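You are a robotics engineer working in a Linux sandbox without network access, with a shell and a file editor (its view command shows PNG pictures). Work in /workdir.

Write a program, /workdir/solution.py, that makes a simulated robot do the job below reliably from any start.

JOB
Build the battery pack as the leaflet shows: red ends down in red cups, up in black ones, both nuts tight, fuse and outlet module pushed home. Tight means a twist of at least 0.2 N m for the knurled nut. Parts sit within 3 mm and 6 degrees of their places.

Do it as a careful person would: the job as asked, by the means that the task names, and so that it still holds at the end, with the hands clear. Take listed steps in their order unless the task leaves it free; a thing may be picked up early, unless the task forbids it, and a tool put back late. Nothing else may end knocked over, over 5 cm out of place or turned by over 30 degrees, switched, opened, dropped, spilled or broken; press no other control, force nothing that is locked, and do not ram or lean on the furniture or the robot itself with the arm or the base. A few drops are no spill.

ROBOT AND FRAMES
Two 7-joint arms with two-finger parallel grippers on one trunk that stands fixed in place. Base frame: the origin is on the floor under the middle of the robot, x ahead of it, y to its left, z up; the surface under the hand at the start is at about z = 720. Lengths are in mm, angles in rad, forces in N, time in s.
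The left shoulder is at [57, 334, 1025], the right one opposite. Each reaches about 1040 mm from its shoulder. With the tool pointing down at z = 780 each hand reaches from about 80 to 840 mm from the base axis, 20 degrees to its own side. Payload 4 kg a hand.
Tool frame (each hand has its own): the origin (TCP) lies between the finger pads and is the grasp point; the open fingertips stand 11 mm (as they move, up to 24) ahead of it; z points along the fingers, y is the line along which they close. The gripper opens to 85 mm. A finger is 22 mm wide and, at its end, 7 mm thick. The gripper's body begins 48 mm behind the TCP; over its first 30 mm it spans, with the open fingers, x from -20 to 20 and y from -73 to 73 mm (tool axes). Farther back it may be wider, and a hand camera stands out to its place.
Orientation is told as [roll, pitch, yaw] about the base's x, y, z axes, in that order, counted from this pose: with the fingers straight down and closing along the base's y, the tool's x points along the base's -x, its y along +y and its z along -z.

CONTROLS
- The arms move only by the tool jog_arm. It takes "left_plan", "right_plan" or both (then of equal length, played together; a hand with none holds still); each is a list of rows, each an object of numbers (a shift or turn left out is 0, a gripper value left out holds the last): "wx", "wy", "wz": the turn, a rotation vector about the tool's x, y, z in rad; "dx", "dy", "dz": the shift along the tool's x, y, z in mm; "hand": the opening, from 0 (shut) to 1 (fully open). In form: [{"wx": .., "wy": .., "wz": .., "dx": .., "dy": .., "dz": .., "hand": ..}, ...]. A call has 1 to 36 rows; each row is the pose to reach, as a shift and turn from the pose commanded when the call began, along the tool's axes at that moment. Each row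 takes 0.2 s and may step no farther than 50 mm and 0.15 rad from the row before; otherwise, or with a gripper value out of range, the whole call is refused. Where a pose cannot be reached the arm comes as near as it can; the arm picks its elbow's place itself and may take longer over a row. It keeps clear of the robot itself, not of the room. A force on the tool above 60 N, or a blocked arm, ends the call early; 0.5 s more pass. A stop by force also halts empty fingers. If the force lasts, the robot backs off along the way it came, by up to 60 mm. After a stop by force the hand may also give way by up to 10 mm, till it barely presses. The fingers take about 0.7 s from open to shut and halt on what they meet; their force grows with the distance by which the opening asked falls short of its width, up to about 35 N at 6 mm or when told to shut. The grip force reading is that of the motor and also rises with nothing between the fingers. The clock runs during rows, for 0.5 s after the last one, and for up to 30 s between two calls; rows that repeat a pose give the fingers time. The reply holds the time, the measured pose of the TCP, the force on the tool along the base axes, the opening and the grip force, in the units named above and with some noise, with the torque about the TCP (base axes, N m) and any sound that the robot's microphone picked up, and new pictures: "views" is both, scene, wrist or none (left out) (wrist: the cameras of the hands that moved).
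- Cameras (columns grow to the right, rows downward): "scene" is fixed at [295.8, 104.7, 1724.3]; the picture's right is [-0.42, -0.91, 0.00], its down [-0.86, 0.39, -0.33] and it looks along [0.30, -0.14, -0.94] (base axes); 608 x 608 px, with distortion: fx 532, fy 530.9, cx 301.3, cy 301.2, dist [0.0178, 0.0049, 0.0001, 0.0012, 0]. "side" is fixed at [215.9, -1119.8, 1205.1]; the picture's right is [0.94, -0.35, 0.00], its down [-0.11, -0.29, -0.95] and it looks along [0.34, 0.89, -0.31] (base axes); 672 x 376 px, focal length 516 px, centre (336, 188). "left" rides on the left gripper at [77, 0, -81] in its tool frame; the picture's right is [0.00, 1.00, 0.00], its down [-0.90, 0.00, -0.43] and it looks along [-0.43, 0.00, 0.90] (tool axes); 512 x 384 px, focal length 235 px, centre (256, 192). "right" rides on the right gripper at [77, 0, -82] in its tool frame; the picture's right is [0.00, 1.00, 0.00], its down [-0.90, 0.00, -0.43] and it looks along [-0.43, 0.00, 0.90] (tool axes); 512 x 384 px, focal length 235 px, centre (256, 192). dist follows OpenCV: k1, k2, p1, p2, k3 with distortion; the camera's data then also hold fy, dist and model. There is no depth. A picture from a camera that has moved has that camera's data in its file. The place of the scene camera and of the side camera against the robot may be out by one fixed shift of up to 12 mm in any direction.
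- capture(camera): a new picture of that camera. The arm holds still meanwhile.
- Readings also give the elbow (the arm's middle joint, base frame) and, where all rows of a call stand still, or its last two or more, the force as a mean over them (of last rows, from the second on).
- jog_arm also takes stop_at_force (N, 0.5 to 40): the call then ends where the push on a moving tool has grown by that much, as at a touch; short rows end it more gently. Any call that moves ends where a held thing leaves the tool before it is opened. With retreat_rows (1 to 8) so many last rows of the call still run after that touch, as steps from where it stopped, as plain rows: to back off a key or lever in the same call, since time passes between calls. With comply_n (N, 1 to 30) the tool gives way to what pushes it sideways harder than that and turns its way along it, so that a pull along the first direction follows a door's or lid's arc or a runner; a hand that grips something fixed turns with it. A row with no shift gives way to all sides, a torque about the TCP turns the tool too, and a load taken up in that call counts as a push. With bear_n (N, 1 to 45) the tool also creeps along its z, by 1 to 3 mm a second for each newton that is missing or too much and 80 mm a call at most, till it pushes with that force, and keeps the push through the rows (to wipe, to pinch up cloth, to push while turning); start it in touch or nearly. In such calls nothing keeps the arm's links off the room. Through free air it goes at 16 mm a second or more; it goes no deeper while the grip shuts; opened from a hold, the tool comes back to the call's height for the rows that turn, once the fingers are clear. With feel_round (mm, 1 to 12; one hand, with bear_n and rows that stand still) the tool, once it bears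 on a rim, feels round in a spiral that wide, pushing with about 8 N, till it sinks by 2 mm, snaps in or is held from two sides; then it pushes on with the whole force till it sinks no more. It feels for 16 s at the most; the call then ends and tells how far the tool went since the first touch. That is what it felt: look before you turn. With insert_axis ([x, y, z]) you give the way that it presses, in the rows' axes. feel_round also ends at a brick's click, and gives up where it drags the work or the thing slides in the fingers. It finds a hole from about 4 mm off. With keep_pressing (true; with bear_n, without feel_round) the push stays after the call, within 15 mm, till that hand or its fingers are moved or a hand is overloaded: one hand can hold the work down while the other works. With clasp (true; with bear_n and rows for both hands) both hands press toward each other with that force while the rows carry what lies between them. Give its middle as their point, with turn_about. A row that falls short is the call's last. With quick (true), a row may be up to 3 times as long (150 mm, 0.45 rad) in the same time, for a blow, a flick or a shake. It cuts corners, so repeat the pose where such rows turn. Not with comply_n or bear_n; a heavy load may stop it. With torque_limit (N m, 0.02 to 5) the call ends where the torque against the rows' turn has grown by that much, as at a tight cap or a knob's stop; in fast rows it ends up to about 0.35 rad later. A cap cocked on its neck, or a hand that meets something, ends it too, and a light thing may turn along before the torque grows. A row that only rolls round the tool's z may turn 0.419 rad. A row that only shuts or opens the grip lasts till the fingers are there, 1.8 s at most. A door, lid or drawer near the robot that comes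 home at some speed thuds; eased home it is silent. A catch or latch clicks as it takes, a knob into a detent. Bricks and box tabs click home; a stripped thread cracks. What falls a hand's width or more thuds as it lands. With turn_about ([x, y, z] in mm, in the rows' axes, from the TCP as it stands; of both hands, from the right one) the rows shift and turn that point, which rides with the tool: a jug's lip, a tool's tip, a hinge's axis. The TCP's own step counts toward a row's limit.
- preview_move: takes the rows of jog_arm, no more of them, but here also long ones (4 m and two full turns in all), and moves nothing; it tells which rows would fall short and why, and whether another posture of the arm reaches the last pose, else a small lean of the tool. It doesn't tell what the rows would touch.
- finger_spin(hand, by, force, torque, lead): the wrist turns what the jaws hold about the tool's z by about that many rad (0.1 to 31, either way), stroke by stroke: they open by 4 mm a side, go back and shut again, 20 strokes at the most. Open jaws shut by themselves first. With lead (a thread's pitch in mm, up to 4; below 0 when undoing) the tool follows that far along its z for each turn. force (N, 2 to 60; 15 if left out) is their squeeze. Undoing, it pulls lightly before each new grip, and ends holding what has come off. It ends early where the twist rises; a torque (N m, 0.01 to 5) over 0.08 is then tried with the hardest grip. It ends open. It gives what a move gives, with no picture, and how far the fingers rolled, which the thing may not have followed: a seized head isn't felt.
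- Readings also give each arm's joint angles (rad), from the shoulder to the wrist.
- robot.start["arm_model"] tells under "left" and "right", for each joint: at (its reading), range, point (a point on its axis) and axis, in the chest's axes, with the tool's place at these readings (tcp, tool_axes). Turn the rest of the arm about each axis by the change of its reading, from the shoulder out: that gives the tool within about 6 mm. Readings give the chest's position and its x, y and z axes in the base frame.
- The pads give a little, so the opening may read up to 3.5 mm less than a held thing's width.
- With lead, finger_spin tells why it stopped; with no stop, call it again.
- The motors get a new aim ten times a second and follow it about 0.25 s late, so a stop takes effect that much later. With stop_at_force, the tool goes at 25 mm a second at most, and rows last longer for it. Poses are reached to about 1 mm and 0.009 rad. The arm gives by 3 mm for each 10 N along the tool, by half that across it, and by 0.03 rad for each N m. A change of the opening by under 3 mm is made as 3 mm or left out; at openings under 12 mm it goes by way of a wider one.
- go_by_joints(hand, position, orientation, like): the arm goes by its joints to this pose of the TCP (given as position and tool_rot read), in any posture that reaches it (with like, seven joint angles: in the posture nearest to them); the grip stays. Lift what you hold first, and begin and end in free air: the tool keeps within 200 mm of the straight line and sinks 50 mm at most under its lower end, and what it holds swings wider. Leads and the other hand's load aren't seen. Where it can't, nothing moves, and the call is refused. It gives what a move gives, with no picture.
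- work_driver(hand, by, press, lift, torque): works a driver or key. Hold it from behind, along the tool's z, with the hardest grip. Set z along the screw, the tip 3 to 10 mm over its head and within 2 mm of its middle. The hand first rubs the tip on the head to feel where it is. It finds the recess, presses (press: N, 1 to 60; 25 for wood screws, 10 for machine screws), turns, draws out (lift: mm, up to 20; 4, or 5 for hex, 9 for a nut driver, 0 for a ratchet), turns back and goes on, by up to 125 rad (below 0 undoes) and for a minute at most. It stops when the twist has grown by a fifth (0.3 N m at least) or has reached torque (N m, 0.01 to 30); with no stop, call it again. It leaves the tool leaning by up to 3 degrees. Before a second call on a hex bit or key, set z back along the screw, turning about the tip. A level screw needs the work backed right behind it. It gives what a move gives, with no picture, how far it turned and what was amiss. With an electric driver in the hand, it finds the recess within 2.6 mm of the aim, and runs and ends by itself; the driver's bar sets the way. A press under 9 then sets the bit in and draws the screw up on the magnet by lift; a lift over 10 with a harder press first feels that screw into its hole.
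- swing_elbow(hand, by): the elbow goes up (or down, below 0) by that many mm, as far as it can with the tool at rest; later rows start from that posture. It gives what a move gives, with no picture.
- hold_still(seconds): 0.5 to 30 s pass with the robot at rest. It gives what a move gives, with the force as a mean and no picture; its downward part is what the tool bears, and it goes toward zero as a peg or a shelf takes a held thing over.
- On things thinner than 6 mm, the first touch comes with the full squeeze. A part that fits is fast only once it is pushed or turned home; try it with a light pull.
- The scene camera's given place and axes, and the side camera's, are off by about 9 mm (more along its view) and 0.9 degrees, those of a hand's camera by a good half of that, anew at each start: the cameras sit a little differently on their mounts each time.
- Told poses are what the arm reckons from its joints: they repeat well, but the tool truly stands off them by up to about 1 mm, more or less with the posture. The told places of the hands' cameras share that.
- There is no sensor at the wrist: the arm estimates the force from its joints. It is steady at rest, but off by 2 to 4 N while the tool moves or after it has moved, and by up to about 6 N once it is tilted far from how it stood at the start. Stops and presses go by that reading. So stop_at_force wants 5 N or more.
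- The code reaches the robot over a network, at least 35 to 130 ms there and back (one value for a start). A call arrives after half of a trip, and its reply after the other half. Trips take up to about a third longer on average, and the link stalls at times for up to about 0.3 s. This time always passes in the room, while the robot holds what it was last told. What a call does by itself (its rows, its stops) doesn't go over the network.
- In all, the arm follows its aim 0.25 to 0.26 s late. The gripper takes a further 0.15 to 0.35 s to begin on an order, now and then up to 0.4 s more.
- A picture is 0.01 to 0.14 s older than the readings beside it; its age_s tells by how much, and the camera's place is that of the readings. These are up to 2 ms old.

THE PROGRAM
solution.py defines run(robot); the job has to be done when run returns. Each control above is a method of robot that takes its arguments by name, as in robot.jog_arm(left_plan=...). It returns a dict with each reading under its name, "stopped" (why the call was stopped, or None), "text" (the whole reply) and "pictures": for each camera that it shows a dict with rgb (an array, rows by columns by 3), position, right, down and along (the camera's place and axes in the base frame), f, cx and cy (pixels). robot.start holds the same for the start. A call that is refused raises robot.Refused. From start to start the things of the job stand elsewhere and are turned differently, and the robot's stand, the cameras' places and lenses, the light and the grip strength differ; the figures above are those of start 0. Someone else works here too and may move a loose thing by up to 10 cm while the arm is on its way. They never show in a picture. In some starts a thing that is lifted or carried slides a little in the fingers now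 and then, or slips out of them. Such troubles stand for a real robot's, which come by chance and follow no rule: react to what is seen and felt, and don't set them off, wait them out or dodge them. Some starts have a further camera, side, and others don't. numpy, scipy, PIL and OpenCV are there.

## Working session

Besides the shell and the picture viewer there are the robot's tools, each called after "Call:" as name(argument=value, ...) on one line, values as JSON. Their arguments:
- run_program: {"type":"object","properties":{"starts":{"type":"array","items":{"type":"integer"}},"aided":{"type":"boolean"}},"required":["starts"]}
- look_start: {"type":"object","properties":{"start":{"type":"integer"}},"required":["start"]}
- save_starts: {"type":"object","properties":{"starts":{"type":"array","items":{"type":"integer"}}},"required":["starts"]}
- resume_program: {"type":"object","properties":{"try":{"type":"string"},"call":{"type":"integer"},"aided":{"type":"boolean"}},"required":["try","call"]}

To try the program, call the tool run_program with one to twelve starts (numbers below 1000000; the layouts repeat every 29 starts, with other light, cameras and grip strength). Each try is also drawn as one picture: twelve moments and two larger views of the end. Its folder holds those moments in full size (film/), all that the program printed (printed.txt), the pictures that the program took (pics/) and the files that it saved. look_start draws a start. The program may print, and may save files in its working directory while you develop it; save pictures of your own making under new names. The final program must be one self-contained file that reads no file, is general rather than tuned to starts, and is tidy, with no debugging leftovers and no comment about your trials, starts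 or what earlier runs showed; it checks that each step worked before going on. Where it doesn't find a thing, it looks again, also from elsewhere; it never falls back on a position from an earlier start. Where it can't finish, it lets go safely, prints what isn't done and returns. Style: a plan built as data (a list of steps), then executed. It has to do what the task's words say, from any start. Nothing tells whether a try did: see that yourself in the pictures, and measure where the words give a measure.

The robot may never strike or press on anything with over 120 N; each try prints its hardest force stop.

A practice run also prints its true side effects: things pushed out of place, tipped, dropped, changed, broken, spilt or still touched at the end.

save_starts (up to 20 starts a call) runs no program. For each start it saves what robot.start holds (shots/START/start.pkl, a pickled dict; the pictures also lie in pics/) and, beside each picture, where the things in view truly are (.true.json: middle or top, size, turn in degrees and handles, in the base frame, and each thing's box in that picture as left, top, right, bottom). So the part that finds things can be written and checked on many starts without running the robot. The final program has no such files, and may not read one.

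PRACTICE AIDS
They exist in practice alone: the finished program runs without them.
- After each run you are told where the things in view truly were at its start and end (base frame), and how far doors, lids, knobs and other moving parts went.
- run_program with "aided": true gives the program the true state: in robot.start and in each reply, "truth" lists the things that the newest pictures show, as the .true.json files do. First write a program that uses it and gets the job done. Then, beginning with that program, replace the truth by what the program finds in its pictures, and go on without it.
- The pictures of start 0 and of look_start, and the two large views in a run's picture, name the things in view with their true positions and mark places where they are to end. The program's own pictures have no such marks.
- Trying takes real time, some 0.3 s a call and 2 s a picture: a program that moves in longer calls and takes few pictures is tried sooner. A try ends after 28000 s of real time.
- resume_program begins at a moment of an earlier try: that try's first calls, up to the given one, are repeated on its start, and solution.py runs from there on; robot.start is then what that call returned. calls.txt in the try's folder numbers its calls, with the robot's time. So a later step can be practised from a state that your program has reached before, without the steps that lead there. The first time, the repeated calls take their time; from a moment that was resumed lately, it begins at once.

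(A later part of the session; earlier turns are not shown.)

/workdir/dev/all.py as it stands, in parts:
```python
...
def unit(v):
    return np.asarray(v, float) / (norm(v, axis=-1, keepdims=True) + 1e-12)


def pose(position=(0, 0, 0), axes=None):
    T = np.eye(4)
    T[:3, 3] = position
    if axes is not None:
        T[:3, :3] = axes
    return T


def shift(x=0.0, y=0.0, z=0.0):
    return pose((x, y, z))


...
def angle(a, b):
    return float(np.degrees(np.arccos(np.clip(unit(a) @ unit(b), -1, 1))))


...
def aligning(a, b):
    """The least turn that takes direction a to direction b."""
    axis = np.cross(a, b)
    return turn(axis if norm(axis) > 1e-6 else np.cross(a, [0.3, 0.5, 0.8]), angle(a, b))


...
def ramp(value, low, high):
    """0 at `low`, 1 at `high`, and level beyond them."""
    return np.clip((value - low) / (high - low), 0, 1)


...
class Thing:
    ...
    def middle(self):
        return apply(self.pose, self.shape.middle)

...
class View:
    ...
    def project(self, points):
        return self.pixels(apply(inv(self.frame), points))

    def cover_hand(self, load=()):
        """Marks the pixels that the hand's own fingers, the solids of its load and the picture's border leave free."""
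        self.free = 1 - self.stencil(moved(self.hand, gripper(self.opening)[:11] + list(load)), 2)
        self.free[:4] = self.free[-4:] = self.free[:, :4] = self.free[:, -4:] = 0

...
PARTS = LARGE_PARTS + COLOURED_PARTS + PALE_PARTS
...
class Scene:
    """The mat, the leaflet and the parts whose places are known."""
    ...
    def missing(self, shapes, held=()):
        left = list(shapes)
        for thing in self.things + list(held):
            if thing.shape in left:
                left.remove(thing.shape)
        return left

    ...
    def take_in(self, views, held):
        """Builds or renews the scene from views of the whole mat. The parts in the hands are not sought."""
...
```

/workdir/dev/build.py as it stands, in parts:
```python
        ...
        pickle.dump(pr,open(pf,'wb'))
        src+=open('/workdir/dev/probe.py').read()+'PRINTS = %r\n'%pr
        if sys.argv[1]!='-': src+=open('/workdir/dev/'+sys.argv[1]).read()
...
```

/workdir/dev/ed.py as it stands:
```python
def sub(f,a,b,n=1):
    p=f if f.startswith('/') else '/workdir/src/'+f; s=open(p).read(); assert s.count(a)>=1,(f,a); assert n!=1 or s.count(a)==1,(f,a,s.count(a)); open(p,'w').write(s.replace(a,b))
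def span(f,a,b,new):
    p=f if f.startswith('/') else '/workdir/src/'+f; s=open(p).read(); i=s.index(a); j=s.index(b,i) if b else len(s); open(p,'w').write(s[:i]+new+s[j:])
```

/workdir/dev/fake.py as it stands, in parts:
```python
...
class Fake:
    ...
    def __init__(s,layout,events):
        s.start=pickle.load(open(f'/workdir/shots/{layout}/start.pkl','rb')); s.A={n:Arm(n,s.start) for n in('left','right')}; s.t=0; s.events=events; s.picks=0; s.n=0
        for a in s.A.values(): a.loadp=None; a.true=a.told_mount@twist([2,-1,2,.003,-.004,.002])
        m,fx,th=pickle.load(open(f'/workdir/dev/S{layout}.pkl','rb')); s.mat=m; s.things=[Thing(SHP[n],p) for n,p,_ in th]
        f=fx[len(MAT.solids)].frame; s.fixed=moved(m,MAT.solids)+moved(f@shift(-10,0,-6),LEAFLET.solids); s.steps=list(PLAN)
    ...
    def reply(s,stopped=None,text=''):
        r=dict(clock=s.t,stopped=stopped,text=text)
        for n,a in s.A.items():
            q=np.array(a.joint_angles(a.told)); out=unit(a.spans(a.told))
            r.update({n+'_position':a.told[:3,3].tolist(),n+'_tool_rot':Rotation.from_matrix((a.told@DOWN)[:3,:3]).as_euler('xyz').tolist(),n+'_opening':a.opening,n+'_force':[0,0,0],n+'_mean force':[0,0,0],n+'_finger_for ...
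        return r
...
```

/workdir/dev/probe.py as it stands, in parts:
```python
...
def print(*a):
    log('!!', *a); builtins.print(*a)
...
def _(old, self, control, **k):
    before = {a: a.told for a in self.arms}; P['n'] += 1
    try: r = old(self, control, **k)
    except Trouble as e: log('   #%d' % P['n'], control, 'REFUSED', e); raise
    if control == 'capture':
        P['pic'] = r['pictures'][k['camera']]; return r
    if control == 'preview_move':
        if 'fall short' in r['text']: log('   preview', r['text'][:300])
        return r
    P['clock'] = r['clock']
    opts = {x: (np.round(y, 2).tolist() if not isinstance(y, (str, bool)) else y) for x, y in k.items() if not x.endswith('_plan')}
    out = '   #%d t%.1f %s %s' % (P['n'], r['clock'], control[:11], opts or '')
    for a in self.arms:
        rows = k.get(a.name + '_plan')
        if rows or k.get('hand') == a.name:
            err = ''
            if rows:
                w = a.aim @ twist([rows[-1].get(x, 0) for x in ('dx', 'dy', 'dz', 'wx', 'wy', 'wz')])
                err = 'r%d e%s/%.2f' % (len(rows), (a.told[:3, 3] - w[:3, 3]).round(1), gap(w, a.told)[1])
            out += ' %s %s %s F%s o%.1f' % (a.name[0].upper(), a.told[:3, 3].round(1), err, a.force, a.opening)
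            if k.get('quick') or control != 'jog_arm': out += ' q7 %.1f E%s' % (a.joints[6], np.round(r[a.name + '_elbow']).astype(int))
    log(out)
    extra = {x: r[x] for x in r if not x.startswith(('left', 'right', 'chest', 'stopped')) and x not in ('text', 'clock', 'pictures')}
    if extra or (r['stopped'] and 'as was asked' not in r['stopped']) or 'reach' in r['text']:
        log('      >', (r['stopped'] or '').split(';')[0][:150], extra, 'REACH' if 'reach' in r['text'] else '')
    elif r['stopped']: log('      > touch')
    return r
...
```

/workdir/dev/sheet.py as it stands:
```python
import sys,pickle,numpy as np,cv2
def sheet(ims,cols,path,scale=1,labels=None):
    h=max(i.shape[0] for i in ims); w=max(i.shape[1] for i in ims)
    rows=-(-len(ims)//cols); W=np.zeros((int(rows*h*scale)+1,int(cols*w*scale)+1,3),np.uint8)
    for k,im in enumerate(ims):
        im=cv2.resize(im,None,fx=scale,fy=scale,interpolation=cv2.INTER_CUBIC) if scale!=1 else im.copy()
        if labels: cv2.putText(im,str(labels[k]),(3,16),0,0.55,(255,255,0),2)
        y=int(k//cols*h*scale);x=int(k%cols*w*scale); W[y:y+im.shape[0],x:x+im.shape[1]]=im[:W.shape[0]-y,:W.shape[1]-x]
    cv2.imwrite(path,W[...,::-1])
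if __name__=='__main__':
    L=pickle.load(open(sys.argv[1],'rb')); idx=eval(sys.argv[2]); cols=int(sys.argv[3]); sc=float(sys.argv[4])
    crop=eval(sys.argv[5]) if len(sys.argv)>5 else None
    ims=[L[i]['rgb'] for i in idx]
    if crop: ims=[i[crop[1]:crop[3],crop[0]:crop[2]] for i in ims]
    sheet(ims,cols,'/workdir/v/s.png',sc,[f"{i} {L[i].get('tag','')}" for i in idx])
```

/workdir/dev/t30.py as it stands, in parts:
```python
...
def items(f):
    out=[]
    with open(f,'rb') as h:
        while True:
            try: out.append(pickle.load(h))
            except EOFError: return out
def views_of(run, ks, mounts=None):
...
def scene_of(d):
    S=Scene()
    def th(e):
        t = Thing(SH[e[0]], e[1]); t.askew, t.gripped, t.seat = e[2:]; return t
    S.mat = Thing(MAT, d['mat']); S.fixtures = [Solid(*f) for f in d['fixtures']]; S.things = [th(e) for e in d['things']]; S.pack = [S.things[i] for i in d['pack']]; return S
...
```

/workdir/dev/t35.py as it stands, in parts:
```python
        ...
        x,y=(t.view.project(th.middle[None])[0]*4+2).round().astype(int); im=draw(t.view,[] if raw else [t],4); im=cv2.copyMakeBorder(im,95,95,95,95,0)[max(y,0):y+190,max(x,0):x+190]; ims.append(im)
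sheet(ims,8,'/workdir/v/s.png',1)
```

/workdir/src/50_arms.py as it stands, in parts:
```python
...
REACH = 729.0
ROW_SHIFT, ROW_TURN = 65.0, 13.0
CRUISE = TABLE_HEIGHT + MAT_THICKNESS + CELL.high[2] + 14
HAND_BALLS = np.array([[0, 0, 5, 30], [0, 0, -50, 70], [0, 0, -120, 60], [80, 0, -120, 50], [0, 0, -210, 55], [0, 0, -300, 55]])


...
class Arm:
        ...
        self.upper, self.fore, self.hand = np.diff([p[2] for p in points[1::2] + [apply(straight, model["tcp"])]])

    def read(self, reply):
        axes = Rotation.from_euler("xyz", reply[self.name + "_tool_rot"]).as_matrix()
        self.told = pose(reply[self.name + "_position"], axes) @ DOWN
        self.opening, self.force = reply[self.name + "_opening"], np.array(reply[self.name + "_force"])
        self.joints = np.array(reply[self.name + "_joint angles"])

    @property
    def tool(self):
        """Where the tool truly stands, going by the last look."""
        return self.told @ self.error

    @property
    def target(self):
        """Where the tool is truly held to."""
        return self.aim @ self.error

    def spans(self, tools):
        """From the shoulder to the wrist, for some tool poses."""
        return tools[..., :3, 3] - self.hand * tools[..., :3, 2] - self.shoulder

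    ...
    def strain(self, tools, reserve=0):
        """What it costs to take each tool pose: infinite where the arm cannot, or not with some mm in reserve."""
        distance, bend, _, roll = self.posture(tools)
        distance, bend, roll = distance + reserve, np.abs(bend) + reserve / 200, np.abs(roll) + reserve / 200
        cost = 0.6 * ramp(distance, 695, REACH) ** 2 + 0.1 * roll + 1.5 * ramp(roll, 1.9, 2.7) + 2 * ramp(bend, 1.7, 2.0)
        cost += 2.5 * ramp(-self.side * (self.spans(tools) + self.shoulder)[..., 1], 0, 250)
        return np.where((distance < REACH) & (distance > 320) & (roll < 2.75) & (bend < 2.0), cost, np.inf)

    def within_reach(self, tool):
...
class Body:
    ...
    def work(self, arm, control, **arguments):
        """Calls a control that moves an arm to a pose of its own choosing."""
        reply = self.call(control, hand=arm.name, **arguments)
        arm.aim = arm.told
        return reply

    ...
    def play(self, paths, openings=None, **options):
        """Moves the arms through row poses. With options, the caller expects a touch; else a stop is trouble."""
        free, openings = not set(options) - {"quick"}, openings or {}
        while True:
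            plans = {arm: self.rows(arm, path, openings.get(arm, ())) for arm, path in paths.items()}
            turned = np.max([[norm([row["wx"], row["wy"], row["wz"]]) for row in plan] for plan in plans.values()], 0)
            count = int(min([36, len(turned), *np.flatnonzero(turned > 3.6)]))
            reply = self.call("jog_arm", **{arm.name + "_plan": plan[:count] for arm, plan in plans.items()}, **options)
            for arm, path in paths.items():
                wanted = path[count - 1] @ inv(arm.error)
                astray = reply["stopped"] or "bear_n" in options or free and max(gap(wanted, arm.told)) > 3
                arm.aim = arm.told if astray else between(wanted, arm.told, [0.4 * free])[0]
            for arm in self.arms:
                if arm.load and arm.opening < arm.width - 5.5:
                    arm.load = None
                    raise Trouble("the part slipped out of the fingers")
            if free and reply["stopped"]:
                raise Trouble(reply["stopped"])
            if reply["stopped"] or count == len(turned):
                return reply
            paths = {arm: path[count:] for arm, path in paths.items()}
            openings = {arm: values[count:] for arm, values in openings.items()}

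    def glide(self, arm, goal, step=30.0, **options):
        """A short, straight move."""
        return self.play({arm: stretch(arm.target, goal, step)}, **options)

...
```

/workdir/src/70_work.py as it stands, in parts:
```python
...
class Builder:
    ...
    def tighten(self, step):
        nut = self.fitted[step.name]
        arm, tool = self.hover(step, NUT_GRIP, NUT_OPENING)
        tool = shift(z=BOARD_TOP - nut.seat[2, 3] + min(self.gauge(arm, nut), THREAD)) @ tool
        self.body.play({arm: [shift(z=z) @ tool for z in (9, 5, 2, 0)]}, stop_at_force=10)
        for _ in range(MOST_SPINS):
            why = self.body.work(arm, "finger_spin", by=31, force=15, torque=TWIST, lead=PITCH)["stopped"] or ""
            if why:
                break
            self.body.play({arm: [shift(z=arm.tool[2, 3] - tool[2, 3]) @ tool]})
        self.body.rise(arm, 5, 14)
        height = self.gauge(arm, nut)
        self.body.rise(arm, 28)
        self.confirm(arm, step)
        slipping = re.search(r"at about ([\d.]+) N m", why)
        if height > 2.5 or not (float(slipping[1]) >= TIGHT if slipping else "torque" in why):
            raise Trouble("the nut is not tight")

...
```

```bash
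cd /workdir; grep -l "leant\|hardest press" runs/*/log.txt; cat > /tmp/e.py <<'E'
import sys; sys.path.insert(0,'/workdir/dev')
from ed import *
A='50_arms.py'; W='70_work.py'
sub(A,"""ROW_SHIFT, ROW_TURN = 65.0, 13.0
""","""ROW_SHIFT, ROW_TURN = 65.0, 13.0
# The arm does not see the room, and tilting the hand drives the elbow outward: it is raised again after each leg.
LEG_TILT, MOST_SPLAY, LEFTMOST_WRIST = 30.0, 60.0, 550.0
""")
sub(A,"""        self.opening, self.force = reply[self.name + "_opening"], np.array(reply[self.name + "_force"])
""","""        self.opening, self.elbow = reply[self.name + "_opening"], np.array(reply[self.name + "_elbow"])
""")
sub(A,"""    def spans(self, tools):""","""    @property
    def splay(self):
        \"\"\"How far the elbow stands outward from over the line between shoulder and wrist.\"\"\"
        return self.side * unit(np.cross(Z, self.spans(self.told))) @ (self.elbow - self.shoulder)

    def spans(self, tools):""")
sub(A,"""        cost += 2.5 * ramp(-self.side * (self.spans(tools) + self.shoulder)[..., 1], 0, 250)
        return np.where((distance < REACH) & (distance > 320) & (roll < 2.75) & (bend < 2.0), cost, np.inf)
""","""        wrist = (self.spans(tools) + self.shoulder)[..., 1]
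        possible = (distance < REACH) & (distance > 320) & (roll < 2.75) & (bend < 2.0) & (wrist < LEFTMOST_WRIST)
        return np.where(possible, cost + 2.5 * ramp(-self.side * wrist, 0, 250), np.inf)
""")
sub(A,"""            count = int(min([36, len(turned), *np.flatnonzero(turned > 3.6)]))
""","""            tilted = np.max([[angle(arm.target[:3, 2], tool[:3, 2]) for tool in path] for arm, path in paths.items()], 0)
            count = int(min([36, len(turned), *np.flatnonzero((turned > 3.6) | (tilted > LEG_TILT)).clip(1)]))
""")
sub(A,"""            if reply["stopped"] or count == len(turned):""","""            for arm in paths:
                if "quick" in options and arm.splay > MOST_SPLAY:
                    self.work(arm, "swing_elbow", by=300)
            if reply["stopped"] or count == len(turned):""")
sub(W,"""            self.body.play({arm: [shift(z=arm.tool[2, 3] - tool[2, 3]) @ tool]})
""","""            upright = aligning(arm.tool[:3, 2], tool[:3, 2]) @ pose(axes=arm.tool[:3, :3])
            self.body.glide(arm, shift(*tool[:2, 3], arm.tool[2, 3]) @ upright)
""")
sub('/workdir/dev/probe.py',"err, a.force, a.opening)","err, np.array(r[a.name + '_force']), a.opening)")
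sub('/workdir/dev/probe.py',"""'REACH' if 'reach' in r['text'] else '')""","""'REACH' if 'reach' in r['text'] else '') if control != 'swing_elbow' or r['stopped'] else 0""")
E
python /tmp/e.py; grep -n "\.force" src/*.py; cat src/35_search.py; grep -n "v9[6-9]\|v1[0-9][0-9]" runs/015_start59/log.txt | head -3
```

```text
runs/015_start49/log.txt
runs/016_start49/log.txt


def traces_of(thing, views, others=None, count=5):
    """The thing's traces in the views that show it best."""
    middle = thing.middle
    views = sorted((v for v in views if (middle - v.frame[:3, 3]) @ v.frame[:3, 2] > 20),
                   key=lambda v: norm(middle - v.frame[:3, 3]) * (1 if v.shows(v.project(middle[None]))[0] else 3))
    traces = []
    for view in views:
        trace = Trace(view, thing, others)
        if len(trace.rows) >= 12 and trace.share > 0.1:
            traces.append(trace)
        if len(traces) == count:
            break
    return traces


def climb(thing, traces, trials):
    """Applies that one of some motions which the traces rate highest."""
    thing.pose = trials[sum(trace.weight * trace.rate(trials) for trace in traces).argmax()] @ thing.pose


def merit(scores):
    """One figure for edge and colour agreement."""
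    return float(scores[0] * (0.4 + 0.6 * scores[1]))


class Volume:
    """A block of space in voxels: how well each agrees with each colour, over all views that show it.

    Pixels that the `known` solids account for are left out. `floor` gives the height of the floor under points.
    """

    def __init__(self, views, low, high, step, known=(), floor=None):
        spans = [np.arange(a, b + 1e-6, step) for a, b in zip(low, high)]
        self.low, self.step, self.size = np.array(low, float), step, np.array([len(span) for span in spans])
        self.values = np.zeros((len(COLOURS), self.size.prod() + 1), np.uint8)
        masks = [view.unclaimed(known) for view in views]
        for cells in batches(np.arange(self.size.prod()), 50000):
            points = self.points(cells).astype(np.float32)
            if floor:
                mat, wood = self.mean(views, masks, points, [COLOURS.index("mat"), COLOURS.index("wood")])
                filled = mat + wood * (floor(points) == TABLE_HEIGHT) < 0.85 * 255
                cells, points = cells[filled], points[filled]
            self.values[1:, cells] = self.mean(views, masks, points, range(1, len(COLOURS))) + 0.5

    def points(self, cells):
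        return self.low + self.step * np.transpose(np.unravel_index(cells, self.size))

    @staticmethod
    def mean(views, masks, points, colours):
        total, weights = np.zeros((len(colours), len(points)), np.float32), np.full(len(points), 0.3, np.float32)
        for view, mask in zip(views, masks):
            into = inv(view.frame).astype(np.float32)
            local = points @ into[:3, :3].T + into[:3, 3]
            pixels = local[:, :2] * (view.focal / np.maximum(local[:, 2:], 5)) + view.centre.astype(np.float32)
            seen = np.flatnonzero(sample(mask, pixels, cv2.INTER_NEAREST))
            local, (column, row) = local[seen], pixels[seen].round().astype(int).T
            weight = np.minimum(300 ** 2 / np.einsum("ij,ij->i", local, local), 1.5)
            weights[seen] += weight
            total[:, seen] += weight * view.colours.reshape(len(COLOURS), -1)[np.ix_(colours, row * view.size[0] + column)]
        return total / weights

    def lookup(self, seeds, offsets, colours):
        """Mean agreement with the colours at some offsets from each of the seed voxels."""
        steps, means = (offsets / self.step).round().astype(int), []
        for some in batches(seeds, 5000):
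            x, y, z = np.array(np.unravel_index(some, self.size))[:, :, None] + steps.T[:, None]
            inside = (x >= 0) & (x < self.size[0]) & (y >= 0) & (y < self.size[1])
            cells = (x * self.size[1] + y) * self.size[2] + z.clip(0, self.size[2] - 1)
            means.append(self.values[colours, np.where(inside, cells, -1)].mean(1) / 255)
        return np.concatenate(means)

    def guesses(self, shape, places, floor=None):
        """Likely poses of a shape, in groups for up to so many places. `floor` gives the height under points."""
        main = np.bincount(shape.skin_colour).argmax()
        stride = 2 if shape.radius > 60 else 1
        coloured = np.flatnonzero(ndimage.maximum_filter(self.values[main, :-1].reshape(self.size), 3) > 0.3 * 255)
        coloured = coloured[(np.array(np.unravel_index(coloured, self.size))[:2] % stride == 0).all(0)]
        found = []
        for rest in shape.rests:
            lying = shape.resting(rest, 0, 0, 0, 0)
            skin = carried(lying, shape.skin)
            core = np.random.default_rng(0).permutation(np.flatnonzero(skin[:, 5] > -0.5))[:int(30 + shape.radius)]
            anchor, colours = skin[core, :3].mean(0), shape.skin_colour[core]
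            inner = skin[core, :3] - 1.5 * skin[core, 3:] - anchor
            outer = halo(apply(lying, shape.hull), 1.5 + 1.5 * self.step, anchor[2]) - anchor
            cells, points = coloured, self.points(coloured)
            if floor:
                rises = floor(points) + anchor[2] - points[:, 2]
                level = np.abs(rises) <= self.step / 2
                cells, points = cells[level], (points + np.outer(rises, Z))[level]
            for yaw in shape.yaws(rest, np.clip(np.degrees(stride * self.step / shape.radius), 1.5, 15)):
                spin = turn(Z, yaw)
                best = np.argsort(-self.lookup(cells, apply(spin, inner[:14]), colours[:14]))[:50 * places]
                scores = (self.lookup(cells[best], apply(spin, inner), colours)
                          - 0.7 * self.lookup(cells[best], apply(spin, outer), main))
                start = spin @ pose(-anchor) @ lying
                found += [(score, point, start) for score, point in zip(scores, points[best]) if score > 0.1]
        return distinct(shape, found, places)


def halo(points, margin, height):
    """Points round the outline that some points have from above, `margin` outside it."""
    rays = circle(1, 0, 2 * np.pi / 24)[:, :3]
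    outline = np.vstack([points[(points @ ray).argmax()] + margin * ray for ray in rays])
    outline = np.vstack([outline, outline[:1]])
    run = np.r_[0, np.cumsum(norm(np.diff(outline[:, :2], axis=0), axis=1))]
    at = spaced(0, run[-1], run[-1] / 32)
    return np.c_[np.interp(at, run, outline[:, 0]), np.interp(at, run, outline[:, 1]), 0 * at + height]


def mismatch(shape, A, B):
    """The angle between two orientations of a shape, leaving out the turns that its symmetry hides."""
    if shape.fold == ROUND:
        return angle(A[:3, 2], B[:3, 2])
    relative = A[:3, :3].T @ B[:3, :3]
    trace = max(np.trace(relative), relative[2, 2] - relative[0, 0] - relative[1, 1] if shape.fold == 2 else -1)
    return float(np.degrees(np.arccos(np.clip((trace - 1) / 2, -1, 1))))


def distinct(shape, found, places, ways=4):
    """Sorts scored guesses into places, and keeps for each the best few turns of each way of lying."""
    groups, apart = [], max(14.0, 0.6 * np.sort(shape.high - shape.low)[1])
    for score, point, start in sorted(found, key=lambda guess: -guess[0])[:8000]:
        group = next((g for g in groups if abs(g[1][0] - point[0]) < apart and abs(g[1][1] - point[1]) < apart), None)
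        if group is None and len(groups) < places:
            groups.append((score, point, [pose(point) @ start]))
        elif group and score > 0.5 * group[0]:
            alike = [other for other in group[2] if other[2, :3] @ start[2, :3] > 0.9]
            if len(alike) < ways and all(mismatch(shape, start, other) > 35 for other in alike):
                group[2].append(pose(point) @ start)
    return [poses for _, _, poses in groups]
397:   v96 follow board merit 0.61 moved [-0.05 -0.41  0.  ] 0.31 err [ 0.11 -0.01 -1.22]
```

```bash
cd /workdir/dev; cat > t38.py <<'E'
from t30 import *
run,k0=sys.argv[1],int(sys.argv[2]); n=int(sys.argv[3]) if len(sys.argv)>3 else 12
V=views_of(run,range(k0,k0+n)); S=scene_of(V[0].state)
for v in V: v.cover_hand()
_fit=fit
def fit(thing,views,others,flat):
    p=thing.middle; m=_fit(thing,views,others,flat)
    if thing.shape.name in sys.argv[4:]: print('fit',thing.shape.name,flat,p.round(),'->',thing.middle.round(1),thing.pose[:3,2].round(2),'%.2f'%m)
    return m
import lib; lib.fit=fit
hr=Scene.has_room
def has_room(self,thing):
    r=hr(self,thing); print('room',thing.shape.name,thing.middle.round(),r); return r
Scene.has_room=has_room
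t=time.process_time(); S.take_in(V,[]); print('cpu %.0f'%(time.process_time()-t),[s.name for s in S.missing(PARTS)],[(t.shape.name,t.middle.round(),t.pose[:3,2].round(2)) for t in S.loose])
E
python t38.py 015_start59 97 12 board; grep -n "v17[0-9]\|v18[0-9]" ../runs/015_start50/log.txt | tail -3 | cut -c1-100
```

```text
fit board False [ 666. -273.  754.] -> [ 667.9 -286.4  750.9] [-0.03 -0.01  1.  ] 0.08
fit board False [ 673. -428.  747.] -> [ 669.8 -417.1  750.8] [-0.01 -0.01  1.  ] 0.13
fit board False [ 649. -401.  754.] -> [ 653.4 -388.2  750.5] [ 0.1  -0.03  0.99] 0.03
fit board False [ 673. -434.  740.] -> [ 670.  -419.8  750.6] [-0. -0.  1.] 0.11
cpu 6 ['board'] [('fuse', array([ 854., -378.,  728.]), array([-0.82, -0.57,  0.  ])), ('nut', array([ 550., -180.,  740.]), array([0., 0., 1.])), ('nut', array([ 531., -314.,  740.]), array([ 0., -0.,  1.])), ('outlet', array([ 891., -311.,  735.]), array([ 0.,  0., -1.]))]
608:   v178 follow nut merit 0.50 moved [-0.05  0.72  0.  ] 0.13 err [-0.1   0.01 -0.07]
611:   v179 follow nut merit 0.54 moved [-0.22 -0.54  0.  ] 0.85 err [ 0.01 -0.01 -0.07]
616:   v180 load nut merit 0.49 off [-0.14  0.01  0.03 -0.  ] far 0.53 [-1.61  0.03  2.34  0.49]
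```

```bash
cd /workdir/dev; python t38.py 015_start50 183 12 nut; cat > t36.py <<'E'
from t30 import *
V=views_of('015_start50',range(183,195)); P=np.array([[721,-167,835.]])
ims=[]
for v in V:
    u=v.project(P)[0].round().astype(int)
    if 40<u[0]<472 and 40<u[1]<344:
        im=cv2.resize(v.rgb[u[1]-40:u[1]+40,u[0]-40:u[0]+40],None,fx=4,fy=4,interpolation=cv2.INTER_CUBIC); cv2.putText(im,str(v.k),(5,22),0,0.7,(255,255,0),2); ims.append(im)
cv2.imwrite('/workdir/v/s.png',np.hstack(ims[:6])[...,::-1])
E
python t36.py
```

```text
fit nut True [ 487. -418.  733.] -> [ 487.5 -421.   733. ] [-1.  0.  0.] 0.38
fit nut True [ 484. -419.  733.] -> [ 484.5 -417.1  733. ] [ 1. -0.  0.] 0.37
fit nut True [ 485. -415.  733.] -> [ 479.8 -421.5  733. ] [ 0.38 -0.93  0.  ] 0.12
fit nut True [ 487. -403.  745.] -> [ 480.  -411.8  745. ] [0.86 0.51 0.  ] 0.18
fit nut True [ 489. -405.  740.] -> [ 478.  -400.8  739.5] [-0. -0.  1.] 0.18
fit nut True [ 897. -288.  733.] -> [ 902.7 -282.5  733. ] [0.22 0.98 0.  ] 0.54
fit nut True [ 896. -283.  733.] -> [ 903.4 -279.6  733. ] [-0.21 -0.98  0.  ] 0.50
fit nut True [ 895. -282.  733.] -> [ 903.6 -277.2  733. ] [ 0.31 -0.95  0.  ] 0.55
fit nut True [ 895. -289.  733.] -> [ 903.4 -279.9  733. ] [-0.18  0.98  0.  ] 0.55
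fit nut True [ 487. -362.  733.] -> [ 487.5 -357.4  733. ] [-1.    0.01  0.  ] 0.34
fit nut True [ 484. -353.  733.] -> [ 484.6 -356.6  733. ] [ 1.   -0.01  0.  ] 0.34
fit nut True [ 485. -363.  733.] -> [ 478.2 -367.4  733. ] [ 0.24 -0.97  0.  ] 0.14
fit nut True [ 487. -371.  745.] -> [ 480.8 -359.1  745. ] [0.94 0.33 0.  ] 0.19
fit nut True [ 489. -370.  740.] -> [ 477.4 -363.6  739.5] [-0. -0.  1.] 0.20
fit nut False [ 904. -277.  733.] -> [ 903.7 -277.3  731.6] [ 0.28 -0.94 -0.18] 0.67
room nut [ 904. -277.  732.] False
fit nut False [ 487. -421.  733.] -> [ 487.5 -409.8  731.2] [-1.   -0.    0.01] 0.38
fit nut False [ 488. -357.  733.] -> [ 487.5 -363.4  740.8] [-1.    0.01  0.  ] 0.33
fit nut True [ 487. -418.  733.] -> [ 487.5 -421.   733. ] [-1.  0.  0.] 0.38
fit nut True [ 484. -419.  733.] -> [ 484.5 -417.1  733. ] [ 1. -0.  0.] 0.37
fit nut True [ 485. -415.  733.] -> [ 479.8 -421.5  733. ] [ 0.38 -0.93  0.  ] 0.12
fit nut True [ 487. -403.  745.] -> [ 480.  -411.8  745. ] [0.86 0.51 0.  ] 0.18
fit nut True [ 489. -415.  740.] -> [ 478.6 -421.1  739.5] [0. 0. 1.] 0.19
fit nut True [ 897. -288.  733.] -> [ 902.7 -282.5  733. ] [0.22 0.98 0.  ] 0.54
fit nut True [ 896. -283.  733.] -> [ 903.4 -279.6  733. ] [-0.21 -0.98  0.  ] 0.50
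fit nut True [ 895. -282.  733.] -> [ 903.6 -277.2  733. ] [ 0.31 -0.95  0.  ] 0.55
fit nut True [ 890. -280.  733.] -> [ 899.1 -275.   733. ] [0.98 0.19 0.  ] 0.47
fit nut True [ 487. -362.  733.] -> [ 487.5 -357.4  733. ] [-1.    0.01  0.  ] 0.34
fit nut True [ 484. -349.  733.] -> [ 484.6 -357.   733. ] [ 1.   -0.01  0.  ] 0.34
fit nut True [ 485. -363.  733.] -> [ 478.2 -367.4  733. ] [ 0.24 -0.97  0.  ] 0.14
fit nut True [ 487. -371.  745.] -> [ 480.8 -359.1  745. ] [0.94 0.33 0.  ] 0.19
fit nut True [ 489. -370.  740.] -> [ 477.4 -363.6  739.5] [-0. -0.  1.] 0.20
fit nut True [487. -40. 733.] -> [484.4 -40.8 733. ] [-0.98 -0.2   0.  ] 0.24
fit nut True [484. -41. 733.] -> [484.2 -40.9 733. ] [ 1.   -0.03  0.  ] 0.23
fit nut True [484. -49. 733.] -> [484.4 -46.  733. ] [0.94 0.35 0.  ] 0.21
fit nut True [485. -41. 733.] -> [479.5 -37.6 733. ] [ 0.69 -0.72  0.  ] 0.20
fit nut True [489. -41. 740.] -> [479.4 -41.4 739.5] [0. 0. 1.] 0.19
fit nut True [488. -35. 740.] -> [478.2 -41.8 739.5] [ 0.  0. -1.] 0.17
fit nut True [ 487. -400.  733.] -> [ 487.5 -410.3  733. ] [-1. -0.  0.] 0.35
fit nut True [ 484. -398.  733.] -> [ 484.5 -410.2  733. ] [1. 0. 0.] 0.34
fit nut True [ 485. -398.  733.] -> [ 476.6 -411.8  733. ] [ 0.39 -0.92  0.  ] 0.10
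fit nut True [ 487. -399.  745.] -> [ 480.5 -408.   745. ] [0.92 0.39 0.  ] 0.21
fit nut True [ 487. -436.  733.] -> [ 487.5 -420.9  733. ] [-1.  0.  0.] 0.38
fit nut True [ 484. -433.  733.] -> [ 484.5 -421.2  733. ] [ 1. -0.  0.] 0.38
fit nut True [ 485. -436.  733.] -> [ 480.2 -421.8  733. ] [ 0.84 -0.55  0.  ] 0.14
fit nut True [ 487. -434.  745.] -> [ 477.5 -421.9  745. ] [0.92 0.39 0.  ] 0.22
fit nut True [ 487. -236.  733.] -> [ 487.8 -237.   733. ] [-1.  0.  0.] 0.29
fit nut True [ 484. -241.  733.] -> [ 484.9 -233.5  733. ] [ 1.   -0.01  0.  ] 0.27
fit nut True [ 485. -233.  733.] -> [ 480.4 -227.5  733. ] [ 0.42 -0.91  0.  ] 0.10
fit nut True [ 484. -231.  733.] -> [ 483.1 -228.8  733. ] [0.96 0.28 0.  ] 0.18
fit nut True [ 487. -345.  733.] -> [ 487.5 -355.4  733. ] [-1.    0.01  0.  ] 0.35
fit nut True [ 484. -339.  733.] -> [ 484.6 -350.4  733. ] [ 1. -0.  0.] 0.32
fit nut True [ 485. -331.  733.] -> [ 483.4 -321.5  733. ] [ 0.73 -0.69  0.  ] 0.13
fit nut True [ 482. -342.  733.] -> [ 482.6 -356.   733. ] [-0.84  0.55  0.  ] 0.22
fit nut True [ 489. -342.  740.] -> [ 477.7 -354.4  739.5] [-0. -0.  1.] 0.18
fit nut True [ 484. -143.  733.] -> [ 484.6 -132.7  733. ] [1.   0.04 0.  ] 0.25
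fit nut True [ 487. -135.  733.] -> [ 487.4 -145.7  733. ] [-1.   -0.06  0.  ] 0.26
fit nut True [ 489. -132.  745.] -> [ 481.5 -127.3  745. ] [ 0.28 -0.96  0.  ] 0.13
fit nut True [ 489. -132.  745.] -> [ 483.6 -134.9  745. ] [-0.83  0.56  0.  ] 0.15
fit nut True [ 489. -135.  740.] -> [ 477.8 -133.   739.5] [-0.  0.  1.] 0.15
fit nut True [ 488. -137.  740.] -> [ 477.3 -132.6  739.5] [ 0. -0. -1.] 0.14
fit nut False [ 904. -277.  733.] -> [ 903.7 -277.3  731.6] [ 0.28 -0.94 -0.18] 0.67
room nut [ 904. -277.  732.] False
fit nut False [ 484. -421.  733.] -> [ 484.5 -411.1  727.8] [ 1.  0. -0.] 0.36
fit nut False [ 487. -421.  733.] -> [ 487.5 -409.8  731.2] [-1.   -0.    0.01] 0.38
fit nut False [ 488. -410.  733.] -> [ 487.5 -417.4  733.3] [-1.   -0.    0.01] 0.37
fit nut False [ 488. -355.  733.] -> [ 487.5 -363.9  741.3] [-1.    0.01  0.  ] 0.34
fit nut False [ 488. -357.  733.] -> [ 487.5 -363.4  740.8] [-1.    0.01  0.  ] 0.33
fit nut False [ 488. -237.  733.] -> [ 487.8 -232.8  730.3] [-1.  0.  0.] 0.28
fit nut False [ 487. -146.  733.] -> [ 488.  -142.7  732.5] [-1. -0.  0.] 0.26
fit nut False [484. -41. 733.] -> [482.7 -40.6 732. ] [-0.93 -0.22  0.29] 0.27
fit nut False [ 893. -285.  745.] -> [ 898.  -278.9  746. ] [ 0.31  0.93 -0.18] 0.52
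fit nut False [ 896. -286.  745.] -> [ 908.9 -277.4  740.8] [ 0.28 -0.94 -0.18] 0.68
fit nut False [ 890. -284.  749.] -> [ 890.8 -272.4  749.5] [0.77 0.62 0.14] 0.45
fit nut False [ 897. -280.  749.] -> [ 897.8 -276.2  749.7] [-0.42 -0.87  0.24] 0.56
fit nut False [547. -37. 864.] -> [544.  -34.8 862.4] [-0.11  0.99  0.01] 0.11
fit nut False [550. -35. 864.] -> [544.4 -26.9 862.6] [-0.23 -0.97  0.07] 0.08
fit nut False [549. -30. 864.] -> [547.7 -32.  859.4] [ 0.14 -0.99  0.04] 0.10
fit nut False [552. -37. 864.] -> [547.2 -32.6 857.8] [-0.4   0.91  0.11] 0.08
fit nut False [ 876. -264.  794.] -> [ 873.9 -255.   799.8] [ 0.39  0.9  -0.22] 0.49
fit nut False [ 872. -259.  784.] -> [ 878.3 -258.9  782.4] [-0.72 -0.69 -0.07] 0.43
fit nut False [ 871. -255.  812.] -> [ 874.5 -248.1  815.5] [-0.38 -0.9   0.22] 0.55
fit nut False [ 866. -254.  819.] -> [ 874.6 -255.4  818.1] [ 0.03  1.   -0.03] 0.42
fit nut False [ 487. -362.  749.] -> [ 487.6 -356.8  746.1] [-1.    0.01  0.01] 0.36
fit nut False [ 484. -364.  742.] -> [ 484.5 -362.7  743.1] [ 1.   -0.01 -0.  ] 0.36
fit nut False [ 485. -352.  766.] -> [ 476.2 -347.2  766.1] [ 0.79 -0.61 -0.03] 0.14
fit nut False [ 491. -350.  766.] -> [ 481.1 -354.9  762.7] [-0.91 -0.38 -0.15] 0.20
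fit nut False [ 487. -418.  735.] -> [ 487.5 -420.   733.3] [-1.    0.    0.01] 0.37
fit nut False [ 484. -405.  749.] -> [ 484.7 -400.4  752.1] [1.   0.02 0.06] 0.21
fit nut False [ 487. -379.  749.] -> [ 487.5 -365.6  745.1] [-1.    0.01  0.01] 0.36
fit nut False [ 484. -378.  742.] -> [ 484.5 -363.8  742.2] [ 1.   -0.01 -0.  ] 0.35
fit nut False [ 489. -384.  763.] -> [ 479.3 -382.1  758.4] [-0.84  0.46  0.28] 0.16
fit nut False [ 487. -401.  749.] -> [ 487.5 -406.5  745.1] [-1. -0.  0.] 0.36
fit nut False [ 484. -399.  749.] -> [ 484.5 -405.8  745.8] [ 1.  0. -0.] 0.34
fit nut False [ 909. -277.  741.] -> [ 909.1 -277.1  739.4] [ 0.28 -0.94 -0.18] 0.69
room nut [ 909. -277.  739.] False
fit nut False [ 874. -248.  816.] -> [ 874.5 -248.4  814.5] [-0.38 -0.9   0.21] 0.52
room nut [ 875. -248.  815.] True
cpu 15 [] [('fuse', array([ 567., -287.,  740.]), array([0.23, 0.97, 0.  ])), ('outlet', array([ 592., -407.,  747.]), array([-0.,  0.,  1.])), ('nut', array([ 875., -249.,  814.]), array([-0.38, -0.9 ,  0.21]))]
```

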